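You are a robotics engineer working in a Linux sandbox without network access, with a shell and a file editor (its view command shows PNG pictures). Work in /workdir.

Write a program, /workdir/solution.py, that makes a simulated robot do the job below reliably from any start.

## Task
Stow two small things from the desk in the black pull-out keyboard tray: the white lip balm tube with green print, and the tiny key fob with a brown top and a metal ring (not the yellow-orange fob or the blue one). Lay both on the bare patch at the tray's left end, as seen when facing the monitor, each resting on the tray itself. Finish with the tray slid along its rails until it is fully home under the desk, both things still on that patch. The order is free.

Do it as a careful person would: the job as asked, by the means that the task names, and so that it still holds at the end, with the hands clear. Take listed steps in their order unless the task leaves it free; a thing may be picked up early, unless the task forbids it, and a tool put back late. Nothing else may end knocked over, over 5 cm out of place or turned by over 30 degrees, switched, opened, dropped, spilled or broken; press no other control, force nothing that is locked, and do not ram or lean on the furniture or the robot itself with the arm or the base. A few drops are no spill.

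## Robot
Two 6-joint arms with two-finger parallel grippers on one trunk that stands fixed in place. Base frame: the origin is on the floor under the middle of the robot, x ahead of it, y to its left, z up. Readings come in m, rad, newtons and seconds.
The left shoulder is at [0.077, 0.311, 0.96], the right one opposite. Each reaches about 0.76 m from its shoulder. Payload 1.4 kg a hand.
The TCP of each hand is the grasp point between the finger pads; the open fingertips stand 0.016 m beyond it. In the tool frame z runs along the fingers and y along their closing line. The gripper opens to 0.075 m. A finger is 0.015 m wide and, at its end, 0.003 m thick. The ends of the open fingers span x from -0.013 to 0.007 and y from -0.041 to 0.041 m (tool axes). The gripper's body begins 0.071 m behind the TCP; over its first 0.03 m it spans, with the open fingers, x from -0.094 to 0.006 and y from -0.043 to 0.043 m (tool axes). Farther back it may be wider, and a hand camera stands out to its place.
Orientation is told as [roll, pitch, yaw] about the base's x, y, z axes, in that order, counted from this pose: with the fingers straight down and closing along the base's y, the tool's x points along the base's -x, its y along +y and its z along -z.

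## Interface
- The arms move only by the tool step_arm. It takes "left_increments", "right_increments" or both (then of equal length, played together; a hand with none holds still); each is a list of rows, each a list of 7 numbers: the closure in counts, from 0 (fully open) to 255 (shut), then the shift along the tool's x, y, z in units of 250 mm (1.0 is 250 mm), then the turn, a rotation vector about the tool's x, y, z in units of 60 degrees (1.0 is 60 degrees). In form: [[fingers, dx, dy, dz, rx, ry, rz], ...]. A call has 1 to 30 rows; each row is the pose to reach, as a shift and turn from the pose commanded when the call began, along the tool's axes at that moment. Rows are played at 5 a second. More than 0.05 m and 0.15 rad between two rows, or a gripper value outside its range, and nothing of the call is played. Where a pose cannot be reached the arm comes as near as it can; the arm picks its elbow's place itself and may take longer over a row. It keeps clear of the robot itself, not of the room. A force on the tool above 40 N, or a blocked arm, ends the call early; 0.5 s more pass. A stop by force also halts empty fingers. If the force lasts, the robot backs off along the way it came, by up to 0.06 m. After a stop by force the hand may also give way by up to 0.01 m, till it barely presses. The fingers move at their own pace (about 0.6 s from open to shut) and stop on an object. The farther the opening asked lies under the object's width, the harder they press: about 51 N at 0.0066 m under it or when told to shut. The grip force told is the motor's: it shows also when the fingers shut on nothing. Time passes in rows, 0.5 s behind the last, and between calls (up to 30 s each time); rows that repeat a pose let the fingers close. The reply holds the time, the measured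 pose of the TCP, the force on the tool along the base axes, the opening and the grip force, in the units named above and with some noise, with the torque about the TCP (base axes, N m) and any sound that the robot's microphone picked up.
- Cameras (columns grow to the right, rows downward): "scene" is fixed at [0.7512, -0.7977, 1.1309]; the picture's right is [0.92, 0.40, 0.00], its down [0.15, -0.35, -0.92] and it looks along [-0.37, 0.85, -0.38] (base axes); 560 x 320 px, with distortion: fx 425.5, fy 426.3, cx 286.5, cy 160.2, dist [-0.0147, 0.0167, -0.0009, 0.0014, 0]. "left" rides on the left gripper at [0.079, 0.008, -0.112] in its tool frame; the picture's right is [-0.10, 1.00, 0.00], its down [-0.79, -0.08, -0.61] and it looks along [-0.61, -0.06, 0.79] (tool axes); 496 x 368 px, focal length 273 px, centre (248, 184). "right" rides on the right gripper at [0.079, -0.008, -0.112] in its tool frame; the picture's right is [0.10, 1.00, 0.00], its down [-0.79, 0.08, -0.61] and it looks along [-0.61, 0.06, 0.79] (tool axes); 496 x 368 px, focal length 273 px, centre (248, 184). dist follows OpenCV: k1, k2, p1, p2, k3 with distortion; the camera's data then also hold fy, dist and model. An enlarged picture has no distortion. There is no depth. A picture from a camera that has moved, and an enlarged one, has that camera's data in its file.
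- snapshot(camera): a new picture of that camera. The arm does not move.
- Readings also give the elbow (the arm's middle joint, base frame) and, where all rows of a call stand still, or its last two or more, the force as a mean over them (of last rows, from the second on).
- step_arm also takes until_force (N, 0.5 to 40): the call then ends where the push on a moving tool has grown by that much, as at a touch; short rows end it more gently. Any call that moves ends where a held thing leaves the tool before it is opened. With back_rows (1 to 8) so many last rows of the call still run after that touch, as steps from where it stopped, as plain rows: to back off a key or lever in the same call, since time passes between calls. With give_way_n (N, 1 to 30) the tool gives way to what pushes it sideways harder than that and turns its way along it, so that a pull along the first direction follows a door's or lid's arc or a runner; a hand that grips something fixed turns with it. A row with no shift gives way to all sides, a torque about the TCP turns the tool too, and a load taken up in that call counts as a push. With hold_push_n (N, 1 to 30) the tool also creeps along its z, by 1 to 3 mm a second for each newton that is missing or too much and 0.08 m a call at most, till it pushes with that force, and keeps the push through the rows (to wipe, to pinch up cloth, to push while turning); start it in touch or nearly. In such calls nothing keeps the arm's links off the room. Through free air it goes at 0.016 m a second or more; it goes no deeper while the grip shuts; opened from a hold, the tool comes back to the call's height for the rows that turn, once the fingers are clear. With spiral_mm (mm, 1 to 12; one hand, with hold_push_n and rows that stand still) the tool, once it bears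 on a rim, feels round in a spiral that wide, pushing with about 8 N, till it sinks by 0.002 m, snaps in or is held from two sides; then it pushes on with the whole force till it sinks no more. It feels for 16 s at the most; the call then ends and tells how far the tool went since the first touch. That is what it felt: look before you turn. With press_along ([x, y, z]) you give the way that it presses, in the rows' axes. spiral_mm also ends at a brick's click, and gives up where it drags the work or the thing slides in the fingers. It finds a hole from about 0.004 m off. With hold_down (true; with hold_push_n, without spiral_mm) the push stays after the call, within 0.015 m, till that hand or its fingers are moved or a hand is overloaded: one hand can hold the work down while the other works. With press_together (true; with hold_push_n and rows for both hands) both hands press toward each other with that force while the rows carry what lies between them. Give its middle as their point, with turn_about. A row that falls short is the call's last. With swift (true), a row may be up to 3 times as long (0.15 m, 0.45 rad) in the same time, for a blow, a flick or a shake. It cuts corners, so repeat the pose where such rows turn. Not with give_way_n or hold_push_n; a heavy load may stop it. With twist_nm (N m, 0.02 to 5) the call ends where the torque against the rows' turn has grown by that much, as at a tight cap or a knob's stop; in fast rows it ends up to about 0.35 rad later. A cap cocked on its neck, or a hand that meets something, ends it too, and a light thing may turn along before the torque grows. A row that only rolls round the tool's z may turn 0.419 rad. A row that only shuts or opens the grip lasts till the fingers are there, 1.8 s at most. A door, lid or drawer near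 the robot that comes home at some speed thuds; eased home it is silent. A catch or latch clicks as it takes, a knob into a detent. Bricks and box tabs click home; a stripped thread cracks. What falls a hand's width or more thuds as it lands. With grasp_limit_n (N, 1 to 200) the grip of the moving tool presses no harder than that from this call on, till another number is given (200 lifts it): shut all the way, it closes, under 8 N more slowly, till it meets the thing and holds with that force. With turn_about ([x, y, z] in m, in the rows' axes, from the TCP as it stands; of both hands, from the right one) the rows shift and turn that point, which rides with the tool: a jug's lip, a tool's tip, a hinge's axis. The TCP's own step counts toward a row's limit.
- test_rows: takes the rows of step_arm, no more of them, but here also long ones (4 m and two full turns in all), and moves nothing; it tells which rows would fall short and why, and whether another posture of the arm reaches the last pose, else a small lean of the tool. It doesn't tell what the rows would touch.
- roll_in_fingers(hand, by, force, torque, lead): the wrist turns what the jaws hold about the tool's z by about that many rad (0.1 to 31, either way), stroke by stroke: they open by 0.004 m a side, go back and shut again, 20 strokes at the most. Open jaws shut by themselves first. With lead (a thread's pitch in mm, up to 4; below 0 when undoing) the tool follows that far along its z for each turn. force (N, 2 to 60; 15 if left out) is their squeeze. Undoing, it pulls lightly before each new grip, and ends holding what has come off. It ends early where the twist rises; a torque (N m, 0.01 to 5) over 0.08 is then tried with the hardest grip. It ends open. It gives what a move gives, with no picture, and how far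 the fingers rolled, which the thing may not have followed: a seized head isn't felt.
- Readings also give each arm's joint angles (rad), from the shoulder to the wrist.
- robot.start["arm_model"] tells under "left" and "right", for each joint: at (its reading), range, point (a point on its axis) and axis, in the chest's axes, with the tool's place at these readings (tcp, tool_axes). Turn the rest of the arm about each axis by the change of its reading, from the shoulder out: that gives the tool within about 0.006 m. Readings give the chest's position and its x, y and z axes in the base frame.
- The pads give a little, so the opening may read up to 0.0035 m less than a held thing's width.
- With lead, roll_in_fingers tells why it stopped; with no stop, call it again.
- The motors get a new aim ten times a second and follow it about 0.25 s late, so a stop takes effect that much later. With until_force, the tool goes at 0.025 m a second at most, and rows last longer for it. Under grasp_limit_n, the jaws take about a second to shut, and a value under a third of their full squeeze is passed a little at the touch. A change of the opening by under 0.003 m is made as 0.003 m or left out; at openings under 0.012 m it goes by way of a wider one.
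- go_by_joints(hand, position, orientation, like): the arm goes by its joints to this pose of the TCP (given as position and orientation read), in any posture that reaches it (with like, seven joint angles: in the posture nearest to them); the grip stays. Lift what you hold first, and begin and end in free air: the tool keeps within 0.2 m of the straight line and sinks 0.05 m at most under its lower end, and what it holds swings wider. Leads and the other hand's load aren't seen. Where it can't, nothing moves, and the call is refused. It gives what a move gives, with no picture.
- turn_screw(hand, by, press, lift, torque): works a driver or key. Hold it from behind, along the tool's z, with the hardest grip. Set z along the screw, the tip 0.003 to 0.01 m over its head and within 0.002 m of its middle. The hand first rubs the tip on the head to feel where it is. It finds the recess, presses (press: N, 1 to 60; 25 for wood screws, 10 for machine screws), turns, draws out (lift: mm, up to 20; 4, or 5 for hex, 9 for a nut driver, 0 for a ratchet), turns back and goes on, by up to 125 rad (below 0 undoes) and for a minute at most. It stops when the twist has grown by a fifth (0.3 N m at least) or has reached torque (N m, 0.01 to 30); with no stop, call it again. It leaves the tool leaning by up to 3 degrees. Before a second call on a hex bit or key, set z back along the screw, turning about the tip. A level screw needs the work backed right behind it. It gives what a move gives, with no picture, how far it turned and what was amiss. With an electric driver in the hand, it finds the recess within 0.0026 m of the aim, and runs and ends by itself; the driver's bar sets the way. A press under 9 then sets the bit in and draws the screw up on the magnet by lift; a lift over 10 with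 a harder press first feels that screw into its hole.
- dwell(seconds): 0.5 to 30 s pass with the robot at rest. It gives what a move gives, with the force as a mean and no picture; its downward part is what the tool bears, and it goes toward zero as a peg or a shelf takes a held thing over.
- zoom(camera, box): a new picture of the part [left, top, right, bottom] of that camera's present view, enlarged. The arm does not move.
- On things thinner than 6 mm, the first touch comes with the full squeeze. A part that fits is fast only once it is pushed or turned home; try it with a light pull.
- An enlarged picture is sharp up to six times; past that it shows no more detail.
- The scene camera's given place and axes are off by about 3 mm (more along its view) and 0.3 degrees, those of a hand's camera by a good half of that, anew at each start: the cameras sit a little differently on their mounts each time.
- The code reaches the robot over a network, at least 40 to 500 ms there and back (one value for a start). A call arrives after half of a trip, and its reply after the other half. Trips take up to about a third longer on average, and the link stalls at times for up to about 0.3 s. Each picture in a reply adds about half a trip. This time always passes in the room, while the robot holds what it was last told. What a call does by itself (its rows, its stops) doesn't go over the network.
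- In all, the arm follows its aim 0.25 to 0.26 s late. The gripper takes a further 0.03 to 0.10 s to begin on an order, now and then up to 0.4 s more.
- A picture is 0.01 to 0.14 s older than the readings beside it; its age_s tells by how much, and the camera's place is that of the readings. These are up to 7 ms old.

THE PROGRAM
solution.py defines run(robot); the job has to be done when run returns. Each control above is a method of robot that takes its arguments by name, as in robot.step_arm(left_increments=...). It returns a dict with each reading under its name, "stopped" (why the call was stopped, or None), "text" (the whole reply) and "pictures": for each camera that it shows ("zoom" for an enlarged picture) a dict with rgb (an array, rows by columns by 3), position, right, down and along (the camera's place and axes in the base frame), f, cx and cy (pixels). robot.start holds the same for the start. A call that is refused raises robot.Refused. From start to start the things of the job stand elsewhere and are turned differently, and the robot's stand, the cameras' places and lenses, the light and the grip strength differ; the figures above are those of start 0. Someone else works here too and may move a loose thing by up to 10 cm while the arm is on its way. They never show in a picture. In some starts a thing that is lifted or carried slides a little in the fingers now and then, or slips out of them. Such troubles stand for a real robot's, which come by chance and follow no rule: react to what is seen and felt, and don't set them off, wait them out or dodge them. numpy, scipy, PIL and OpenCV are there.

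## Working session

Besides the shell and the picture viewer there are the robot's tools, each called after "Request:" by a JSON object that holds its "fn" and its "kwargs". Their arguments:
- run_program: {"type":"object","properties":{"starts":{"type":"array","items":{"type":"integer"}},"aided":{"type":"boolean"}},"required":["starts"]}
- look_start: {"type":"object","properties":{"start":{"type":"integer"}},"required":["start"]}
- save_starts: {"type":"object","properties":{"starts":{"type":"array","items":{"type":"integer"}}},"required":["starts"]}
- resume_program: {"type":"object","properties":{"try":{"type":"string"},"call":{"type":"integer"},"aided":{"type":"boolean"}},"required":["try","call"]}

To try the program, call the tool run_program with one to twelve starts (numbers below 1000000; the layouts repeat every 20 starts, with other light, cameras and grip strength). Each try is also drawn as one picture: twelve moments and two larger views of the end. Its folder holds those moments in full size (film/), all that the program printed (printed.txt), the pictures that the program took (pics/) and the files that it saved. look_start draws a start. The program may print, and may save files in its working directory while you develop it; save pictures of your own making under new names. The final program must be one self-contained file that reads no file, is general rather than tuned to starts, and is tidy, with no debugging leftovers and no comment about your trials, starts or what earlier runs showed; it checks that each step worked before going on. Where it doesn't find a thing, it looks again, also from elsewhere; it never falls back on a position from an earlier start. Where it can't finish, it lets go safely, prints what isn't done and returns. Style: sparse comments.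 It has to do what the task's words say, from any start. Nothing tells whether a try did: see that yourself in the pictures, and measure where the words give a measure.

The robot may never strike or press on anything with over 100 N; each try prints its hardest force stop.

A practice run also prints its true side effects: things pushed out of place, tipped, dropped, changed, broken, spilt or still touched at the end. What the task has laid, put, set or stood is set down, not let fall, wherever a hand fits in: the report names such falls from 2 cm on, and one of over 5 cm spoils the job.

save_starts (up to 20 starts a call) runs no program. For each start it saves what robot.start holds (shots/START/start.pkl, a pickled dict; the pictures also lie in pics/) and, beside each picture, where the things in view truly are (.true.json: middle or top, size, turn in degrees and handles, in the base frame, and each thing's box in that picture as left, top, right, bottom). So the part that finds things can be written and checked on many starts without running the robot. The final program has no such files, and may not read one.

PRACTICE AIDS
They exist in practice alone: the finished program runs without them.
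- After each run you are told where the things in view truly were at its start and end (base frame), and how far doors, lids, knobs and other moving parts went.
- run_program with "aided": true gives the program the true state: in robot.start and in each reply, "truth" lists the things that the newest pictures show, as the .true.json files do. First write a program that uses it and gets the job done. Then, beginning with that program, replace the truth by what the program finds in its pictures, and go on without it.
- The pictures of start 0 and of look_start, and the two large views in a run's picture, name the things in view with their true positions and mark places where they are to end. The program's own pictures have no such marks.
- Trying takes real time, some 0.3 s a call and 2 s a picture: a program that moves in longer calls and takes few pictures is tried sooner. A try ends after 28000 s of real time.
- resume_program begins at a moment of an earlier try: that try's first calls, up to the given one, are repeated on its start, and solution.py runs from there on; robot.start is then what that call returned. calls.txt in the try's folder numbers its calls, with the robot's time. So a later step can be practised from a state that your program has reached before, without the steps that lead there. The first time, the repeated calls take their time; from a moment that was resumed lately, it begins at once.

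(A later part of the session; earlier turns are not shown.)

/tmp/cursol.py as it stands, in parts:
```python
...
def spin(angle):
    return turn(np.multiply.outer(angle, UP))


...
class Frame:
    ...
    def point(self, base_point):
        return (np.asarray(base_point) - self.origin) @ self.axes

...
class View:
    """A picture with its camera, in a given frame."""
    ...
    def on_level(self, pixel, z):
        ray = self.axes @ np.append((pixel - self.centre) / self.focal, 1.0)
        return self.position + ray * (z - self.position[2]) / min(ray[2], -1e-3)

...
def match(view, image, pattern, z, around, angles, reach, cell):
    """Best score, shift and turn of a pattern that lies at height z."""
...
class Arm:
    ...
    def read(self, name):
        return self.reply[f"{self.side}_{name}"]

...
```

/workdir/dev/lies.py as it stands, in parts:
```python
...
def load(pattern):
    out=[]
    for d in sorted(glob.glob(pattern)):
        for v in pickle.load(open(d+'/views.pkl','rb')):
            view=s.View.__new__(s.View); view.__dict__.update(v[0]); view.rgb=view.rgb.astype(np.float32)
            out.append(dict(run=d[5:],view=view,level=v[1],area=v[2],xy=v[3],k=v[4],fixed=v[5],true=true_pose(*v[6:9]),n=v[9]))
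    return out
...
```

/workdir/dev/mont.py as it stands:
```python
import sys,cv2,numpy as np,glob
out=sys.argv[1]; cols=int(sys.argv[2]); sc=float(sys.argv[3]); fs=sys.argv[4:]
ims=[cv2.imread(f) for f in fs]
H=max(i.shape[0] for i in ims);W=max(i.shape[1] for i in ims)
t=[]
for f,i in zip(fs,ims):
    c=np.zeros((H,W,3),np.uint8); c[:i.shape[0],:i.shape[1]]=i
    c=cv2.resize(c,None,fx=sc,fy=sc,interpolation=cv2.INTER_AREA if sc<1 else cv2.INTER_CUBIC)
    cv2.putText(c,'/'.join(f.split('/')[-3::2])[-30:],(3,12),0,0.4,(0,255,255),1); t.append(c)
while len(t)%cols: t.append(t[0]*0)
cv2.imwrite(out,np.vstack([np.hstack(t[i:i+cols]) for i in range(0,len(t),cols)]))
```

```bash
cd /workdir; grep -h "feel_tray" runs/*/trace.txt | awk '{print $NF}' | sort -n | awk '{printf "%.4f ", $1}'; echo; for d in runs/*; do [ -f $d/trace.txt ] && grep -B3 "feel_tray" $d/trace.txt | grep touch_down | sed "s#^#$d #" | cut -c1-170; done | tail -70
```

```text
0.0000 0.0000 0.0000 0.0000 0.0000 0.0000 0.0000 0.0000 0.0000 0.0000 0.0000 0.0000 0.0000 0.0000 0.0000 0.0000 0.0000 0.0000 0.0000 0.0000 0.0000 0.0000 0.0000 0.0000 0.5447 0.5463 0.5468 0.5470 0.5506 0.5526 0.5526 0.5528 0.5552 0.5552 0.5557 0.5570 0.5575 0.5575 0.5604 0.5604 0.5605 0.5607 0.5607 0.5614 0.5615 0.5618 0.5622 0.5624 0.5624 0.5625 0.5625 0.5625 0.5626 0.5627 0.5628 0.5631 0.5635 0.5641 0.5641 0.5641 0.5644 0.5645 0.5648 0.5648 0.5652 0.5653 0.5655 0.5656 0.5658 0.5660 0.5660 0.5660 0.5665 0.5666 0.5670 0.5670 0.5672 0.5673 0.5674 0.5679 0.5682 0.5683 0.5687 0.5690 0.5692 0.5695 0.5708 0.5711 0.5712 0.5712 0.5714 0.5715 
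runs/012_start13 [141 t197.7] touch_down(0.5559999999999999) -> 0.5695412886923389 @[ 0.0269 -0.096   0.5787](90,46,0) d[-2. -2.  0.] F[ 0. -1. -1.] w0.0 |fob [ 0.0317 -0
runs/012_start15 [112 t190.7] touch_down(0.5559999999999999) -> 0.5732413556449041 @[ 0.0257 -0.0966  0.5824](90,46,0) d[-1. -1. -0.] F[-1.  1. -2.] w0.0 |fob [ 0.0069 -0
runs/012_start18 [106 t137.8] touch_down(0.5559999999999999) -> 0.5724053245399255 @[ 0.0257 -0.0982  0.5816](90,45,-0) d[-1.  0.  0.] F[ 1. -1. -1.] w0.0 |fob [ 0.0108 -
runs/012_start31 [112 t151.8] touch_down(0.5559999999999999) -> 0.5760703252222986 @[ 0.0239 -0.0967  0.5853](90,45,-1) d[-1. -0. -0.] F[ 1. -0. -1.] w0.0 |fob [ 0.0299 -
runs/012_start31 [144 t203.3] touch_down(0.5559999999999999) -> 0.5758196298792998 @[ 0.0248 -0.0975  0.585 ](90,46,-0) d[-1. -0. -0.] F[ 1. -0.  1.] w0.0 |fob [ 0.0299 -
runs/012_start36 [134 t173.1] touch_down(0.5559999999999999) -> 0.5676559503732254 @[ 0.0264 -0.0953  0.5769](90,46,-0) d[-1. -3. -0.] F[ 1. -0. -3.] w0.0 |fob [ 0.0031 -
runs/012_start36 [425 t515.9] touch_down(0.5559999999999999) -> 0.5677696770463696 @[ 0.0233 -0.0982  0.577 ](90,45,-1) d[ 1. -3. -0.] F[ 1.  0. -4.] w0.0 |fob [-0.0034 -
runs/012_start36 [461 t570.6] touch_down(0.5559999999999999) -> 0.5674697841371623 @[ 0.0227 -0.1007  0.5767](90,45,-1) d[ 1. -6. -0.] F[ 1.  0. -2.] w0.0 |fob [-0.0034 -
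runs/012_start8 [156 t210.5] touch_down(0.5559999999999999) -> 0.5699908119980915 @[ 0.0243 -0.0996  0.5792](90,45,-0) d[ 1.  2. -0.] F[-0. -2. -4.] w0.0 |fob [ 0.0035 -0
runs/013_start40 [117 t173.3] touch_down(0.5559999999999999) -> 0.5690694966821623 @[ 0.0248 -0.0993  0.5783](89,45,-0) d[0. 1. 1.] F[ 0. -1. -2.] w0.0 |fob [0.022  0.044
runs/013_start40 [145 t224.9] touch_down(0.5559999999999999) -> 0.5690840681591555 @[ 0.0265 -0.0984  0.5783](89,45,-1) d[-1.  0. -0.] F[ 1. -0. -4.] w0.0 |fob [0.022  0.
runs/013_start41 [119 t145.5] touch_down(0.5559999999999999) -> 0.5719850783525688 @[ 0.0252 -0.0954  0.5812](90,46,0) d[-1. -3. -0.] F[ 2.  2. -5.] w0.0002 |fob [ 0.0236
runs/013_start42 [127 t188.9] touch_down(0.5559999999999999) -> 0.573840144779402 @[ 0.0233 -0.0981  0.583 ](96,46,-6) d[2. 0. 0.] F[-0. -2. -4.] w0.0 |fob [0.0219 0.0496
runs/013_start42 [164 t256.6] touch_down(0.5559999999999999) -> 0.5741811354202074 @[ 0.0232 -0.0978  0.5834](96,46,-6) d[ 2. -0.  0.] F[-1. -2. -5.] w0.0 |fob [0.0219 0.
runs/013_start43 [127 t203.6] touch_down(0.5559999999999999) -> 0.5668194899654808 @[ 0.0264 -0.0961  0.576 ](90,46,0) d[-1. -2.  0.] F[ 1.  1. -4.] w0.0003 |fob [ 0.0287
runs/013_start44 [121 t169.9] touch_down(0.5559999999999999) -> 0.5635194899654807 @[ 0.0248 -0.0976  0.5727](90,46,0) d[ 0. -0.  0.] F[ 1. -0. -4.] w0.0 |fob [ 0.0182 -0
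runs/013_start45 [128 t188.4] touch_down(0.5559999999999999) -> 0.5576050497497221 @[ 0.0264 -0.0978  0.5668](90,45,-0) d[-1. -0.  0.] F[ 1. -1. -3.] w0.0002 |fob [ 0.005
runs/013_start46 [113 t137.2] touch_down(0.5559999999999999) -> 0.5625054086589268 @[ 0.0264 -0.0977  0.5717](89,45,-0) d[-1. -0.  0.] F[ 0.  0. -4.] w0.0 |fob [ 0.008  -
runs/013_start47 [128 t195.0] touch_down(0.5559999999999999) -> 0.5578341317309735 @[ 0.0264 -0.0958  0.567 ](90,46,0) d[-1. -2.  0.] F[ 0.  1. -4.] w0.0 |fob [ 0.0119 -0
runs/013_start56 [116 t180.8] touch_down(0.5559999999999999) -> 0.5674267836153054 @[ 0.0273 -0.0956  0.5766](90,46,0) d[-2. -2. -0.] F[-0.  0. -4.] w0.0 |fob [-0.0084  0
runs/013_start56 [147 t239.3] touch_down(0.5559999999999999) -> 0.5672490075679484 @[ 0.0262 -0.0967  0.5765](90,46,1) d[-1. -1.  0.] F[ 0.  1. -5.] w0.0 |fob [-0.0084  0
runs/013_start76 [102 t167.0] touch_down(0.5559999999999999) -> 0.5675267332977372 @[ 0.0267 -0.0961  0.5767](90,46,-0) d[-2. -2. -0.] F[ 0.  1. -4.] w0.0 |fob [ 0.0107 -
runs/013_start76 [132 t222.9] touch_down(0.5559999999999999) -> 0.5675558612867515 @[ 0.025  -0.0959  0.5768](90,46,0) d[-2. -2. -0.] F[ 1.  0. -3.] w0.0 |fob [ 0.0107 -0
runs/014_start0 [198 t249.9] touch_down(0.5559999999999999) -> 0.5705413165892573 @[ 0.0247 -0.0951  0.5797](90,46,0) d[-5. -2.  0.] F[ 2.  1. -4.] w0.0 |fob [-0.0172  0.
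runs/014_start1 [157 t204.9] touch_down(0.5559999999999999) -> 0.5716412663747874 @[ 0.0273 -0.0952  0.5808](90,46,0) d[-2. -3. -0.] F[ 1.  0. -5.] w0.0 |fob [ 0.0216 -0.
runs/014_start2 [119 t191.2] touch_down(0.5559999999999999) -> 0.5725197641960176 @[ 0.0254 -0.0985  0.5817](99,46,-0) d[-0.  1.  1.] F[-0. -2. -4.] w0.0 |fob [ 0.0067 -0
runs/014_start4 [206 t318.6] touch_down(0.5559999999999999) -> 0.5628835281564547 @[ 0.0246 -0.0989  0.5721](90,45,-0) d[0. 1. 1.] F[-0. -1. -2.] w0.0 |fob [0.017  0.0543
runs/014_start4 [241 t385.5] touch_down(0.5559999999999999) -> 0.5627692430433686 @[ 0.0245 -0.0997  0.572 ](90,45,-0) d[0. 2. 1.] F[-1.  1. -4.] w0.0 |fob [0.017  0.0543
runs/014_start9 [192 t237.9] touch_down(0.5559999999999999) -> 0.5513305547762472 @[ 0.0265 -0.0942  0.5605](91,46,1) d[-1. -3.  0.] F[-0.  0. -3.] w0.0 |fob [ 0.0157 -0.
runs/015_start0 [160 t199.3] touch_down(0.5559999999999999) -> 0.5706298494812788 @[ 0.0261 -0.0942  0.5798](90,46,-0) d[-2. -2. -0.] F[ 2. -0. -4.] w0.0 |fob [ 0.0087 -0
runs/015_start10 [157 t197.4] touch_down(0.5559999999999999) -> 0.576719579510392 @[ 0.0265 -0.0965  0.5859](90,46,0) d[-1. -1. -0.] F[-0. -1. -4.] w0.0 |fob [ 0.0149 -0.
runs/015_start14 [163 t250.2] touch_down(0.5559999999999999) -> 0.5715417183023054 @[ 0.0258 -0.0971  0.5807](90,46,-1) d[-1. -1. -0.] F[ 1.  0. -3.] w0.0 |fob [ 0.0222 -
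runs/017_start4 [270 t456.3] touch_down(0.5559999999999999) -> 0.5631907614237937 @[ 0.024  -0.099   0.5724](90,45,-0) d[1. 1. 0.] F[-1. -0. -4.] w0.0 |fob [ 0.0115 -0.04
runs/017_start5 [350 t503.3] touch_down(0.5559999999999999) -> 0.5602341317309735 @[ 0.0269 -0.0965  0.5694](89,46,-0) d[-2. -2.  0.] F[ 1. -0. -3.] w0.0 |fob [0.0205 0.0
runs/018_start1 [255 t321.2] touch_down(0.5559999999999999) -> 0.5720079823353836 @[ 0.026  -0.0925  0.5812](91,46,1) d[-6. -4. -0.] F[ 1.  2. -5.] w0.0 |fob [ 0.0223 -0.
runs/018_start12 [272 t361.8] touch_down(0.5559999999999999) -> 0.5788539928917015 @[ 0.0243 -0.0993  0.588 ](95,45,-6) d[1. 1. 0.] F[ 1. -1. -3.] w0.0 |fob [ 0.0132 -0.0
runs/019_start100 [120 t148.9] touch_down(0.5559999999999999) -> 0.5703413165892572 @[ 0.0243 -0.0963  0.5795](90,46,-0) d[-0. -1.  0.] F[ 1.  0. -5.] w0.0
runs/019_start101 [117 t168.9] touch_down(0.5559999999999999) -> 0.5709525619697579 @[ 0.0258 -0.0984  0.5801](89,45,-1) d[-1.  0. -0.] F[ 1. -0.  0.] w0.0007
runs/019_start102 [126 t187.0] touch_down(0.5559999999999999) -> 0.5731184909802682 @[ 0.0246 -0.0993  0.5823](100,46,-0) d[0. 1. 0.] F[-0. -2. -2.] w0.001
runs/019_start103 [126 t163.7] touch_down(0.5559999999999999) -> 0.5665051885485737 @[ 0.027  -0.0957  0.5757](90,45,1) d[-2. -2.  0.] F[ 1.  0. -4.] w0.0001
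runs/019_start104 [115 t176.1] touch_down(0.5559999999999999) -> 0.5629906939912787 @[ 0.0243 -0.0984  0.5722](90,45,-0) d[1. 0. 0.] F[ 1. -2. -6.] w0.0
runs/019_start105 [119 t160.2] touch_down(0.5559999999999999) -> 0.5602418243091115 @[ 0.0266 -0.0949  0.5694](90,46,1) d[-2. -3.  0.] F[-0.  0. -2.] w0.0
runs/019_start106 [112 t146.9] touch_down(0.5559999999999999) -> 0.5625415397637681 @[ 0.0259 -0.0979  0.5717](90,46,-0) d[-1. -0.  0.] F[-0. -0. -5.] w0.0
runs/019_start107 [122 t148.4] touch_down(0.5559999999999999) -> 0.5576051002215604 @[ 0.0256 -0.0963  0.5668](90,45,0) d[-1. -2.  0.] F[ 0.  1. -4.] w0.0
runs/019_start108 [114 t204.3] touch_down(0.5559999999999999) -> 0.5698412663747875 @[ 0.0255 -0.098   0.579 ](90,46,-0) d[-0.  0.  0.] F[ 1. -3. -2.] w0.0
runs/019_start109 [129 t162.4] touch_down(0.5559999999999999) -> 0.5520197641960176 @[ 0.0263 -0.0975  0.5612](90,46,0) d[-1. -0.  0.] F[ 0.  0. -6.] w0.0
runs/020_start109 [129 t163.5] touch_down(0.5559999999999999) -> 0.5517632709071112 @[ 0.0268 -0.0976  0.561 ](90,46,0) d[-2. -0.  0.] F[-0.  1. -5.] w0.0
runs/020_start110 [121 t148.8] touch_down(0.5559999999999999) -> 0.5729835562818085 @[ 0.0253 -0.0991  0.5822](90,45,-0) d[-0.  1.  0.] F[ 1. -2. -4.] w0.0
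runs/020_start111 [113 t157.2] touch_down(0.5559999999999999) -> 0.5761690034974684 @[ 0.0266 -0.0975  0.5854](89,45,-0) d[-2. -0. -0.] F[ 2.  1. -1.] w0.0002
runs/020_start112 [121 t169.1] touch_down(0.5559999999999999) -> 0.5748125311028845 @[ 0.024  -0.1011  0.5839](99,41,-1) d[1. 3. 1.] F[-0. -3. -3.] w0.0
runs/020_start113 [143 t236.7] touch_down(0.5559999999999999) -> 0.5694050721816594 @[ 0.0261 -0.0972  0.5786](90,45,0) d[-1. -1.  0.] F[-0. -1. -1.] w0.0
runs/020_start113 [177 t302.6] touch_down(0.5559999999999999) -> 0.5697835056561545 @[ 0.025  -0.0988  0.579 ](90,45,0) d[ 0.  1. -0.] F[-0. -0. -4.] w0.0
runs/020_start114 [120 t162.8] touch_down(0.5559999999999999) -> 0.5681414058592402 @[ 0.0265 -0.0956  0.5773](90,46,0) d[-1. -2. -0.] F[ 1. -1. -4.] w0.0
runs/020_start115 [130 t164.2] touch_down(0.5559999999999999) -> 0.5729058572900494 @[ 0.0265 -0.0976  0.5821](89,45,-1) d[-1. -0.  0.] F[ 0. -1.  1.] w0.0
runs/020_start116 [134 t195.4] touch_down(0.5559999999999999) -> 0.5664046207419546 @[ 0.025  -0.0984  0.5756](90,45,-0) d[-1.  0.  0.] F[ 1.  1. -5.] w0.0003
runs/020_start117 [141 t162.5] touch_down(0.5559999999999999) -> 0.5745048829591987 @[ 0.0255 -0.0979  0.5837](89,45,-1) d[-0. -0. -0.] F[ 1. -1. -3.] w0.0003
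runs/020_start118 [108 t163.5] touch_down(0.5559999999999999) -> 0.5702268730685738 @[ 0.0259 -0.0971  0.5794](90,46,-0) d[-1. -1.  0.] F[ 1. -1. -4.] w0.0
runs/020_start119 [106 t160.2] touch_down(0.5559999999999999) -> 0.573583511281231 @[ 0.0254 -0.0999  0.5828](90,45,0) d[-0.  2.  0.] F[-1. -3. -3.] w0.0
runs/020_start119 [141 t224.5] touch_down(0.5559999999999999) -> 0.5735835281564546 @[ 0.0248 -0.0989  0.5828](90,45,-0) d[0. 1. 0.] F[-0. -2. -3.] w0.0
runs/023_start511 [126 t162.2] touch_down(0.5559999999999999) -> 0.5765340570861733 @[ 0.0249 -0.0978  0.5857](90,45,-0) d[ 0. -0. -0.] F[ 2.  2. -3.] w0.0 |fob [0.0058 0
runs/023_start511 [154 t209.4] touch_down(0.5559999999999999) -> 0.5764202796345358 @[ 0.0247 -0.0988  0.5856](89,45,-1) d[ 0.  1. -0.] F[-0. -1.  1.] w0.0 |fob [0.0058 0
runs/023_start513 [125 t159.9] touch_down(0.5559999999999999) -> 0.5698125366242406 @[ 0.0261 -0.0975  0.579 ](90,46,0) d[-1. -1. -0.] F[ 0. -1. -6.] w0.0 |fob [ 0.0286 -
runs/023_start514 [113 t184.8] touch_down(0.5559999999999999) -> 0.5709912334476228 @[ 0.0256 -0.0982  0.5802](90,45,-1) d[-1.  0.  0.] F[ 1. -1. -1.] w0.0 |fob [ 0.028  
runs/023_start515 [114 t169.3] touch_down(0.5559999999999999) -> 0.5732559503732253 @[ 0.0273 -0.0973  0.5825](90,46,-0) d[-2. -1. -0.] F[-0. -1. -4.] w0.0 |fob [ 0.009  
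runs/023_start516 [139 t218.5] touch_down(0.5559999999999999) -> 0.567505049749722 @[ 0.0264 -0.097   0.5767](90,45,-0) d[-1. -1. -0.] F[-0.  1. -5.] w0.0 |fob [-0.002  -
runs/028_start1015 [114 t142.8] touch_down(0.5559999999999999) -> 0.5737050721816594 @[ 0.0252 -0.0977  0.5829](90,45,-0) d[-2.  0. -0.] F[ 1. -0. -3.] w0.0 |fob [ 0.022 
runs/028_start1017 [163 t185.5] touch_down(0.5559999999999999) -> 0.5708055039935408 @[ 0.0275 -0.0975  0.58  ](89,45,-1) d[-3. -0. -0.] F[ 1. -1. -4.] w0.0 |fob [ 0.0122
runs/028_start22 [120 t166.1] touch_down(0.5559999999999999) -> 0.5695408875386098 @[ 0.0249 -0.099   0.5787](90,45,-0) d[0. 1. 0.] F[-1. -2. -2.] w0.0 |fob [ 0.0087 -0.0
runs/028_start717 [177 t249.4] touch_down(0.5559999999999999) -> 0.5710055039935409 @[ 0.0225 -0.0985  0.5802](90,45,-1) d[-1.  1.  0.] F[-0. -1. -3.] w0.0 |fob [ 0.0048 
runs/030_start829 [129 t164.6] touch_down(0.5559999999999999) -> None @[ 0.0243 -0.0998  0.5543](89,45,-0) d[ 1.  2. -1.] F[0. 1. 3.] w0.0 |fob [ 0.023  -0.0523  0.581 ] 
```

```bash
cd /workdir/dev; cat > /tmp/k.py <<'E'
import pickle, numpy as np, sys
np.set_printoptions(precision=4, suppress=True, linewidth=200)
L=pickle.load(open('/workdir/runs/030_start829/log.pkl','rb'))
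for i,(n,kw,r,f) in enumerate(L):
    if 133<=i<=152:
        t=r.get('truth') or []
        if isinstance(t,dict): t=t.get('things',[])
        o,A=f
        print(i,n,(np.array(r['right_position'])-o)@A, r['right_joint angles'], [(x['name'],np.round((np.array(x['centre'])-o)@A,3)) for x in t if 'centre' in x and x['name'] in('left ctrl key','keyboard','Tab key','caps lock key')])
E
python /tmp/k.py
cat > /tmp/c.py <<'E'
import re,glob,numpy as np
def arr(s): return np.array([float(v) for v in s.split()])
for d in sorted(glob.glob('/workdir/runs/0[1-3]*')):
    try: T=open(d+'/trace.txt').read().split('\n')
    except Exception: continue
    seg=[];h=None
    for l in T:
        m=re.match(r'  push \[\d+\] @\[(.*?)\]\((.*?)\) d\[(.*?)\] F\[(.*?)\] tray (.*)',l)
        if m and m.group(5)!='None': seg.append((arr(m.group(1)),float(m.group(5)),arr(m.group(4))))
        if 'feel_tray' in l:
            seg=[]
            try: h=float(l.split('-> ')[1].split()[0])
            except: pass
    mv=[s for s in seg if 0.15<s[1]<0.236]
    if mv and h: print(d[14:].ljust(14),f'h{h:.3f} x{mv[0][0][0]:.2f} edge y {mv[0][0][1]-(0.24-mv[0][1]):.3f} z-h {mv[0][0][2]-h:+.3f} F{-mv[0][2][1]:.0f}')
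E
python /tmp/c.py
```

```text
010_start12    h0.572 x0.19 edge y -0.138 z-h -0.004 F20
010_start17    h0.567 x0.06 edge y -0.128 z-h +0.004 F21
010_start20    h0.563 x0.06 edge y -0.129 z-h +0.002 F13
010_start21    h0.564 x0.03 edge y -0.120 z-h -0.012 F22
010_start36    h0.560 x0.02 edge y -0.135 z-h +0.004 F19
011_start10    h0.570 x0.13 edge y -0.122 z-h -0.009 F20
011_start31    h0.569 x0.05 edge y -0.118 z-h -0.009 F22
011_start36    h0.561 x0.01 edge y -0.133 z-h -0.008 F18
011_start6     h0.556 x0.07 edge y -0.133 z-h -0.002 F11
011_start7     h0.551 x0.02 edge y -0.132 z-h +0.003 F11
011_start9     h0.545 x0.05 edge y -0.140 z-h -0.006 F15
012_start11    h0.571 x0.04 edge y -0.123 z-h +0.002 F21
012_start12    h0.574 x0.19 edge y -0.137 z-h -0.009 F18
012_start13    h0.565 x0.07 edge y -0.125 z-h -0.009 F20
012_start15    h0.568 x0.06 edge y -0.126 z-h +0.003 F14
012_start18    h0.567 x0.07 edge y -0.116 z-h -0.009 F19
012_start31    h0.571 x0.05 edge y -0.118 z-h -0.013 F22
012_start36    h0.562 x0.01 edge y -0.133 z-h -0.013 F19
012_start8     h0.565 x0.14 edge y -0.133 z-h +0.001 F13
013_start40    h0.564 x0.04 edge y -0.118 z-h +0.003 F14
013_start41    h0.567 x0.02 edge y -0.133 z-h +0.002 F17
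013_start42    h0.569 x0.20 edge y -0.139 z-h +0.003 F20
013_start43    h0.562 x0.02 edge y -0.126 z-h +0.000 F18
013_start44    h0.559 x0.16 edge y -0.128 z-h +0.003 F14
013_start45    h0.553 x0.03 edge y -0.115 z-h -0.007 F15
013_start46    h0.558 x0.08 edge y -0.140 z-h +0.001 F13
013_start47    h0.553 x0.02 edge y -0.119 z-h +0.001 F22
013_start56    h0.562 x0.04 edge y -0.118 z-h +0.002 F23
013_start76    h0.563 x0.04 edge y -0.131 z-h +0.001 F20
014_start0     h0.566 x0.05 edge y -0.129 z-h +0.001 F15
014_start1     h0.567 x0.02 edge y -0.134 z-h +0.002 F17
014_start2     h0.568 x0.20 edge y -0.123 z-h +0.002 F10
014_start4     h0.558 x0.14 edge y -0.122 z-h +0.002 F12
014_start9     h0.546 x0.06 edge y -0.137 z-h +0.002 F15
015_start0     h0.566 x0.06 edge y -0.128 z-h +0.002 F17
015_start10    h0.572 x0.13 edge y -0.125 z-h +0.002 F20
015_start14    h0.567 x0.08 edge y -0.128 z-h +0.001 F15
017_start4     h0.558 x0.14 edge y -0.123 z-h +0.001 F14
017_start5     h0.555 x0.05 edge y -0.136 z-h -0.000 F12
018_start1     h0.567 x0.01 edge y -0.133 z-h -0.014 F18
018_start12    h0.574 x0.20 edge y -0.142 z-h +0.002 F18
023_start511   h0.571 x0.04 edge y -0.139 z-h +0.003 F22
023_start513   h0.565 x0.12 edge y -0.132 z-h +0.001 F15
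023_start514   h0.566 x0.08 edge y -0.117 z-h +0.002 F20
023_start515   h0.568 x0.07 edge y -0.125 z-h -0.014 F21
023_start516   h0.563 x0.03 edge y -0.122 z-h -0.015 F22
028_start1015  h0.569 x0.07 edge y -0.145 z-h -0.010 F17
028_start1017  h0.566 x0.08 edge y -0.113 z-h +0.003 F17
028_start22    h0.565 x0.18 edge y -0.117 z-h +0.003 F11
028_start717   h0.566 x0.08 edge y -0.118 z-h +0.002 F16
030_start829   h0.563 x0.14 edge y 0.066 z-h -0.009 F7Traceback (most recent call last):
  File "/tmp/k.py", line 9, in <module>
    print(i,n,(np.array(r['right_position'])-o)@A, r['right_joint angles'], [(x['name'],np.round((np.array(x['centre'])-o)@A,3)) for x in t if 'centre' in x and x['name'] in('left ctrl key','keyboard','Tab key','caps lock key')])
                        ~^^^^^^^^^^^^^^^^^^
KeyError: 'right_position'
```

```bash
cd /workdir/runs; python ../dev/mont.py /tmp/m.png 2 1.3 030_start829/pics/$(ls 030_start829/pics | grep zoom.png | tail -1) 029_start820/pics/$(ls 029_start820/pics | grep zoom.png | tail -1) 029_start820/film/11_*.png 029_start822/film/11_*.png
```

```text
(no output)
```

View /tmp/m.png

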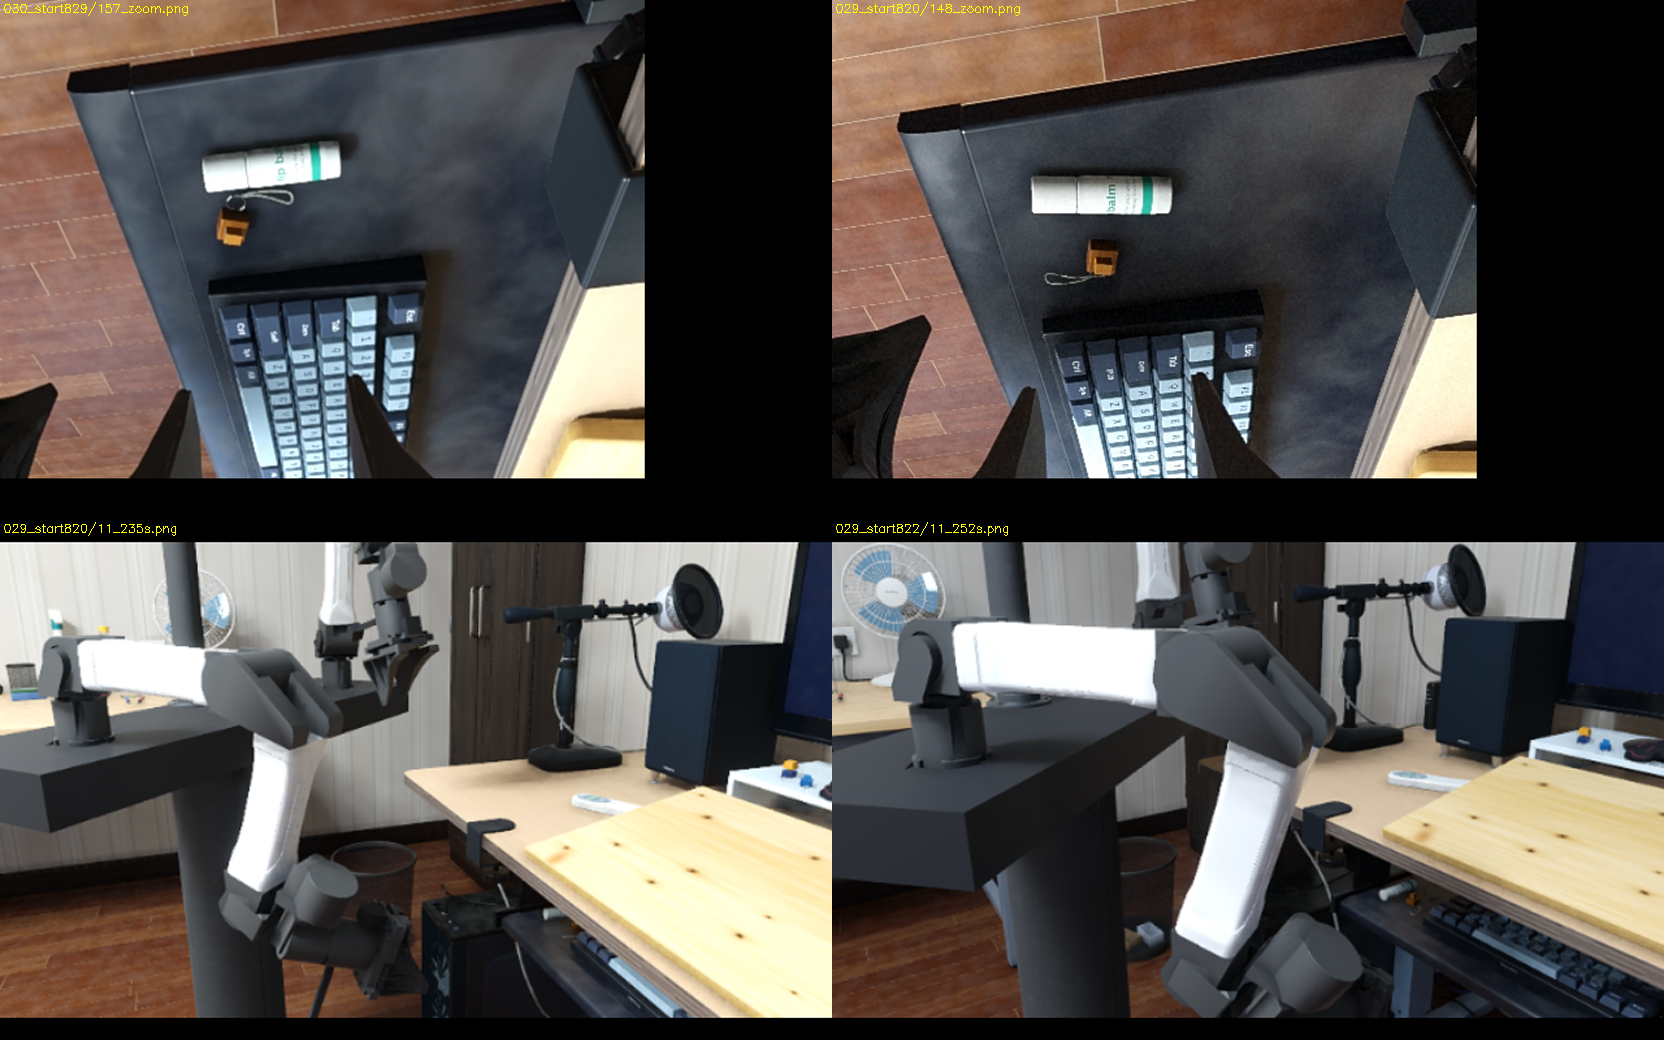

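```bash
cd /workdir/dev; cat > /tmp/k.py <<'E'
import pickle, numpy as np, sys
sys.path.insert(0,'/tmp')
from cursol import *
np.set_printoptions(precision=4, suppress=True, linewidth=200)
L=pickle.load(open('/workdir/runs/030_start829/log.pkl','rb'))
t0=[x for x in L[0][2]['truth'] if x['name']=='keyboard tray' and 'top' in x][0]
F=Frame(np.array([*t0['top'][:2],0]),spin(np.radians(-45)))
print(L[0][2]['right_position'],L[0][2]['right_orientation'])
for i,(n,kw,r,f) in enumerate(L):
    if 125<=i<=152 or i in(2,3,4,5,106,107,108):
        t=r.get('truth') or []
        if isinstance(t,dict): t=t.get('things',[])
        if 'right_position' in r: print(i,n,F.point(r['right_position']), r['right_joint angles'], [(x['name'],np.round(F.point(x['centre']),3)) for x in t if 'centre' in x and x['name'] in('left ctrl key','keyboard','Tab key')])
v=View(L[133][2]['pictures']['zoom'],F)
for name,px in (('tip',(55/1.3,385/1.3)),('edge',(200/1.3,440/1.3)),('corner',(70/1.3,92/1.3))):
  for z in (0.55,0.565,0.58,0.595,0.61): print(name,z,v.on_level(np.array(px),z))
E
python /tmp/k.py
```

```text
[0.3204, -0.0856, 0.9511] [-0.009, 0.009, 0.004]
3 step_arm [-0.0402 -0.1459  1.01  ] [0.614, 0.408, 0.0, 1.211, 1.529, 1.574, 0.611] [('left ctrl key', array([ 0.078, -0.062,  0.593]))]
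5 step_arm [ 0.0224 -0.2186  0.9441] [0.379, -0.213, 0.0, 2.178, 0.724, 1.47, -0.017] [('left ctrl key', array([ 0.078, -0.062,  0.593]))]
106 step_arm [ 0.1314 -0.4168  0.9799] [-0.403, -0.066, 0.0, 1.89, 1.323, 1.573, -0.403] [('Tab key', array([ 0.08 , -0.005,  0.597])), ('left ctrl key', array([ 0.078, -0.062,  0.593]))]
107 step_arm [ 0.0582 -0.2135  0.7908] [0.248, 0.175, 0.0, 2.541, -0.065, 1.396, -0.11] [('left ctrl key', array([ 0.078, -0.062,  0.593]))]
108 step_arm [ 0.0282 -0.1569  0.6789] [0.398, 0.846, 0.0, 2.576, -1.028, 1.339, -0.234] [('left ctrl key', array([ 0.078, -0.062,  0.593])), ('Tab key', array([ 0.08 , -0.005,  0.597]))]
125 step_arm [ 0.0272 -0.1555  0.5725] [0.403, 1.346, 0.0, 2.314, -1.265, 1.339, -0.239] [('left ctrl key', array([ 0.078, -0.062,  0.593])), ('Tab key', array([ 0.08 , -0.005,  0.597]))]
126 step_arm [ 0.0277 -0.1557  0.5696] [0.403, 1.358, 0.0, 2.306, -1.271, 1.339, -0.239] [('left ctrl key', array([ 0.078, -0.062,  0.593])), ('Tab key', array([ 0.08 , -0.005,  0.597]))]
127 step_arm [ 0.0276 -0.1551  0.5664] [0.403, 1.372, 0.0, 2.293, -1.272, 1.339, -0.239] [('left ctrl key', array([ 0.078, -0.062,  0.593])), ('Tab key', array([ 0.08 , -0.005,  0.597]))]
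128 step_arm [ 0.0274 -0.1547  0.5636] [0.403, 1.382, 0.0, 2.283, -1.272, 1.339, -0.237] [('left ctrl key', array([ 0.078, -0.062,  0.593])), ('Tab key', array([ 0.08 , -0.005,  0.597]))]
129 step_arm [ 0.0275 -0.1546  0.5607] [0.403, 1.395, 0.0, 2.272, -1.276, 1.339, -0.237] [('left ctrl key', array([ 0.078, -0.062,  0.593])), ('Tab key', array([ 0.08 , -0.005,  0.597]))]
130 step_arm [ 0.0272 -0.156   0.5859] [0.403, 1.297, 0.0, 2.358, -1.267, 1.339, -0.239] [('left ctrl key', array([ 0.078, -0.062,  0.593])), ('Tab key', array([ 0.08 , -0.005,  0.597]))]
131 step_arm [ 0.1365 -0.2179  0.6049] [-0.154, 1.288, 0.0, 2.368, -1.246, 0.869, -0.609] [('left ctrl key', array([ 0.078, -0.062,  0.593]))]
132 step_arm [ 0.1393 -0.2154  0.5692] [-0.152, 1.438, 0.0, 2.241, -1.278, 0.871, -0.607] [('left ctrl key', array([ 0.078, -0.062,  0.593]))]
134 step_arm [ 0.1393 -0.2155  0.5691] [-0.152, 1.438, 0.0, 2.241, -1.278, 0.871, -0.607] [('left ctrl key', array([ 0.078, -0.062,  0.593]))]
135 step_arm [ 0.1413 -0.2094  0.5687] [-0.14, 1.44, 0.0, 2.225, -1.278, 0.876, -0.599] [('left ctrl key', array([ 0.078, -0.062,  0.593]))]
136 step_arm [ 0.1413 -0.2051  0.5684] [-0.126, 1.44, 0.0, 2.215, -1.278, 0.887, -0.585] [('left ctrl key', array([ 0.078, -0.062,  0.593]))]
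137 step_arm [ 0.1389 -0.2005  0.568 ] [-0.108, 1.442, 0.0, 2.21, -1.278, 0.899, -0.567] [('left ctrl key', array([ 0.078, -0.062,  0.593]))]
138 step_arm [ 0.1385 -0.1957  0.5675] [-0.093, 1.442, 0.0, 2.199, -1.274, 0.909, -0.555] [('left ctrl key', array([ 0.078, -0.062,  0.593]))]
139 step_arm [ 0.1385 -0.1904  0.5685] [-0.077, 1.435, 0.0, 2.192, -1.267, 0.92, -0.541] [('left ctrl key', array([ 0.078, -0.062,  0.593]))]
140 step_arm [ 0.1387 -0.1841  0.5678] [-0.061, 1.435, 0.0, 2.175, -1.26, 0.93, -0.527] [('left ctrl key', array([ 0.078, -0.062,  0.593]))]
141 step_arm [ 0.1397 -0.178   0.5681] [-0.047, 1.433, 0.0, 2.159, -1.25, 0.942, -0.515] [('left ctrl key', array([ 0.078, -0.062,  0.593]))]
142 step_arm [ 0.1419 -0.1709  0.5694] [-0.038, 1.433, 0.0, 2.143, -1.253, 0.944, -0.497] [('left ctrl key', array([ 0.078, -0.062,  0.593]))]
143 step_arm [ 0.1453 -0.1479  0.5703] [-0.002, 1.463, 0.0, 2.077, -1.288, 0.946, -0.445] [('left ctrl key', array([ 0.078, -0.062,  0.593]))]
144 step_arm [ 0.146  -0.1293  0.5662] [0.026, 1.513, 0.0, 2.005, -1.339, 0.951, -0.387] [('left ctrl key', array([ 0.078, -0.062,  0.593]))]
145 step_arm [ 0.146  -0.109   0.5698] [0.059, 1.531, 0.0, 1.955, -1.365, 0.963, -0.333] [('left ctrl key', array([ 0.078, -0.062,  0.593]))]
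146 step_arm [ 0.1473 -0.0896  0.5657] [0.086, 1.58, 0.0, 1.866, -1.386, 0.972, -0.295] [('left ctrl key', array([ 0.078, -0.062,  0.593]))]
147 step_arm [ 0.1479 -0.0817  0.5595] [0.101, 1.614, 0.0, 1.817, -1.393, 1.0, -0.248] [('left ctrl key', array([ 0.076, -0.052,  0.593]))]
148 step_arm [ 0.1493 -0.0713  0.5592] [0.113, 1.625, 0.0, 1.775, -1.375, 1.002, -0.244] []
149 step_arm [ 0.1471 -0.0479  0.5581] [0.143, 1.679, 0.0, 1.669, -1.396, 0.997, -0.204] []
150 step_arm [ 0.1477 -0.0325  0.5565] [0.154, 1.731, 0.0, 1.571, -1.408, 0.981, -0.155] []
151 step_arm [ 0.1471 -0.0109  0.5561] [0.188, 1.77, 0.0, 1.477, -1.4, 1.025, -0.129] []
152 step_arm [0.1476 0.0078 0.5549] [0.209, 1.831, 0.0, 1.353, -1.396, 1.033, -0.099] []
tip 0.55 [ 0.1654 -0.2303  0.55  ]
tip 0.565 [ 0.1463 -0.2205  0.565 ]
tip 0.58 [ 0.1272 -0.2107  0.58  ]
tip 0.595 [ 0.108  -0.2009  0.595 ]
tip 0.61 [ 0.0889 -0.191   0.61  ]
edge 0.55 [ 0.2662 -0.1395  0.55  ]
edge 0.565 [ 0.2425 -0.1339  0.565 ]
edge 0.58 [ 0.2188 -0.1282  0.58  ]
edge 0.595 [ 0.195  -0.1225  0.595 ]
edge 0.61 [ 0.1713 -0.1168  0.61  ]
corner 0.55 [-0.0573 -0.1284  0.55  ]
corner 0.565 [-0.0663 -0.1232  0.565 ]
corner 0.58 [-0.0753 -0.118   0.58  ]
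corner 0.595 [-0.0843 -0.1128  0.595 ]
corner 0.61 [-0.0933 -0.1077  0.61  ]
```

```bash
cd /workdir/dev; cat stressdesk.py; cat showdesk.py | head -40; cat lib.py | head -50; head -12 ../runs/030_start829/trace.txt | cut -c1-220; for d in ../runs/0[12]*; do n=$(ls $d/pics 2>/dev/null| grep -c "scene.png"); r=$(ls $d/pics 2>/dev/null| grep -c "right.png"); [ $n -gt 1 -o $r -gt 1 ] && echo $d $n $r; done; cd ../runs/030_start829/pics; python ../../../dev/mont.py /tmp/m.png 2 1.6 000_scene.png 002_scene.png 004_right.png 000_right.png
```

```text
exec(open('/workdir/dev/lib.py').read())
import os
from multiprocessing import Pool
cv2.setNumThreads(1)
_m=match; S=[]
def match(*a):
    r=_m(*a); S.append(r[0]); return r
def one(n):
    pic=geo.load(n)['pictures']['scene']; F=trueframe(n%20); res=[]
    for g in GAINS:
        p=dict(pic); p['rgb']=np.clip(pic['rgb']*np.array(g),0,255)
        f=find_desk(p)
        res.append((999 if f is None else int(1000*np.linalg.norm(F.point(f.origin)[:2])+100*abs(bearing(F.axes.T@f.axes))),S[-1]))
    return n,res
GAINS=[(1,1,1),(1.25,1.25,1.25),(1.55,1.55,1.55),(1.07,1,.93),(.93,1,1.07),(1.12,1.2,1.28)]
if __name__=='__main__':
    R=Pool(2).map(one,sorted(map(int,os.listdir('/workdir/shots'))))
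    A=np.array([r[1] for r in R]); K=np.array([r[0] for r in R])
    for i,g in enumerate(GAINS):
        c,s=A[:,i].T; print(g,'median',np.median(c),'scores',np.percentile(s[c<45],[0,5,50]).round(2),'none',[(int(k),round(float(v),2)) for k,v in zip(K[c==999],s[c==999])],'wrong',[(int(k),int(v),round(float(w),2)) for k,v,w in zip(K,c,s) if 40<=v<999])
exec(open('/workdir/dev/lib.py').read())
import sys
tiles=[]
for n,g in [(1013,(1,1,.88)),(1013,(1,1,1)),(1,(.93,1,1.07)),(1006,(1.35,1.35,1.35*.88)),(1007,(1.55,1.55,1.55)),(3,(1.12,1.2,1.28*.88))]:
    pic=dict(geo.load(n)['pictures']['scene']); pic['rgb']=np.clip(pic['rgb']*np.array(g),0,255)
    view=View(pic,BASE); wood=woodness(view.rgb)
    _,x,y,a=match(view,wood,DESK_PATTERN,DESK_TOP,(0.45,0),np.radians(np.arange(-170,-9,2)),.36,.004)
    s,x,y,a=match(view,wood,DESK_PATTERN,DESK_TOP,(x,y),a+np.radians(np.arange(-3,3.1,.25)),.02,.001)
    F=BASE.shifted(x,y,a); print(n,g,round(s,2),trueframe(n%20).point(F.origin),np.degrees(a))
    im=np.dstack([wood*255]*3).astype(np.uint8).copy(); v=View(pic,F)
    for b in DESK_PATTERN:
        P=v.pixels(np.array([(b[0],b[2],DESK_TOP),(b[1],b[2],DESK_TOP),(b[1],b[3],DESK_TOP),(b[0],b[3],DESK_TOP)]))
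        cv2.polylines(im,[np.round(P).astype(np.int32)],True,(0,200,0) if b[4]>0 else (0,0,255))
    cv2.putText(im,f'{n} {s:.2f}',(5,15),0,.5,(0,255,255)); tiles.append(im)
cv2.imwrite('/workdir/v/desk.png',np.vstack([np.hstack(tiles[:3]),np.hstack(tiles[3:])]))
import sys; sys.path.insert(0,'/workdir/dev')
import glob
for _f in sorted(glob.glob('/workdir/dev/p[0-4]_*.py')): exec(compile(open(_f).read(),_f,'exec'))
import geo
np.set_printoptions(precision=4,suppress=True,linewidth=160)
class Fake:
    class Refused(Exception): pass
    def __init__(s,n): s.start=geo.load(n)
def trueframe(n):
    O=geo.origin(n); return BASE.shifted(O[0],O[1],-np.pi/4)
   !! 3 ['right hand out of reach, approached as far as the arm can: row 2 (row 2: joint 4 at its end (1 is at the shoulder); short by 0.008 m and 0.0 rad)']
[6 t13.2] travel([ 0.141  -0.3638  0.97  ](48,-0,-0)) -> True @[ 0.1388 -0.3629  0.969 ](47,0,-0) d[ 2. -1.  1.] F[-5. -1. -3.] w0.0749 cpu1.4
[6 t13.2] withdraw_right() -> None cpu1.4
[7 t18.5] travel([-0.03  -0.11   0.635](90,5,-0)) -> True @[-0.028  -0.111   0.6399](90,4,1) d[-2.  1. -5.] F[-6.  1.  3.] w0.0749
find_tray [-0.0107  0.0378] (0.9217048287391663, np.float64(-0.069), np.float64(-0.09), np.float64(0.0))
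[9 t19.9] travel([-0.03  -0.11   0.635](90,5,-0)) -> True @[-0.0355 -0.113   0.6295](90,5,-1) d[5. 3. 5.] F[ 8. -1. -4.] w0.0749
find_tray [-0.0001  0.006 ] (0.9427591562271118, np.float64(-0.056912890272657196), np.float64(-0.12298178606934466), np.float64(0.017453292519943295))
[10 t19.9] locate_tray() -> None
[11 t21.3] set_opening(0.042) -> True @[-0.0354 -0.1192  0.6294](90,5,-1) d[6. 3. 6.] F[ 5. -1. -3.] w0.0421 |fob [-0.2491  0.1496  0.712 ] yaw -106 tilt 3
[12 t25.2] travel([-0.2   0.04  0.85](70,15,-0)) -> True @[-0.1976  0.0373  0.8478](70,15,0) d[-2.  3.  2.] F[ 3. -1. -2.] w0.0421
[13 t25.2] spot(lip balm, view) -> S(-0.1735 0.1247 92 lv0.7070 sc0.91 L0) |fob [-0.2353  0.1573  0.72  ] yaw -106 tilt 3 |balm [-0.1717  0.1276  0.715 ] yaw 93 tilt 90
[13 t25.2] spot(key fob, view) -> S(-0.2358 0.1524 -106 lv0.7070 sc0.77 L0) |fob [-0.2353  0.1573  0.72  ] yaw -106 tilt 3 |balm [-0.1717  0.1276  0.715 ] yaw 93 tilt 90
../runs/029_start829 2 2
```

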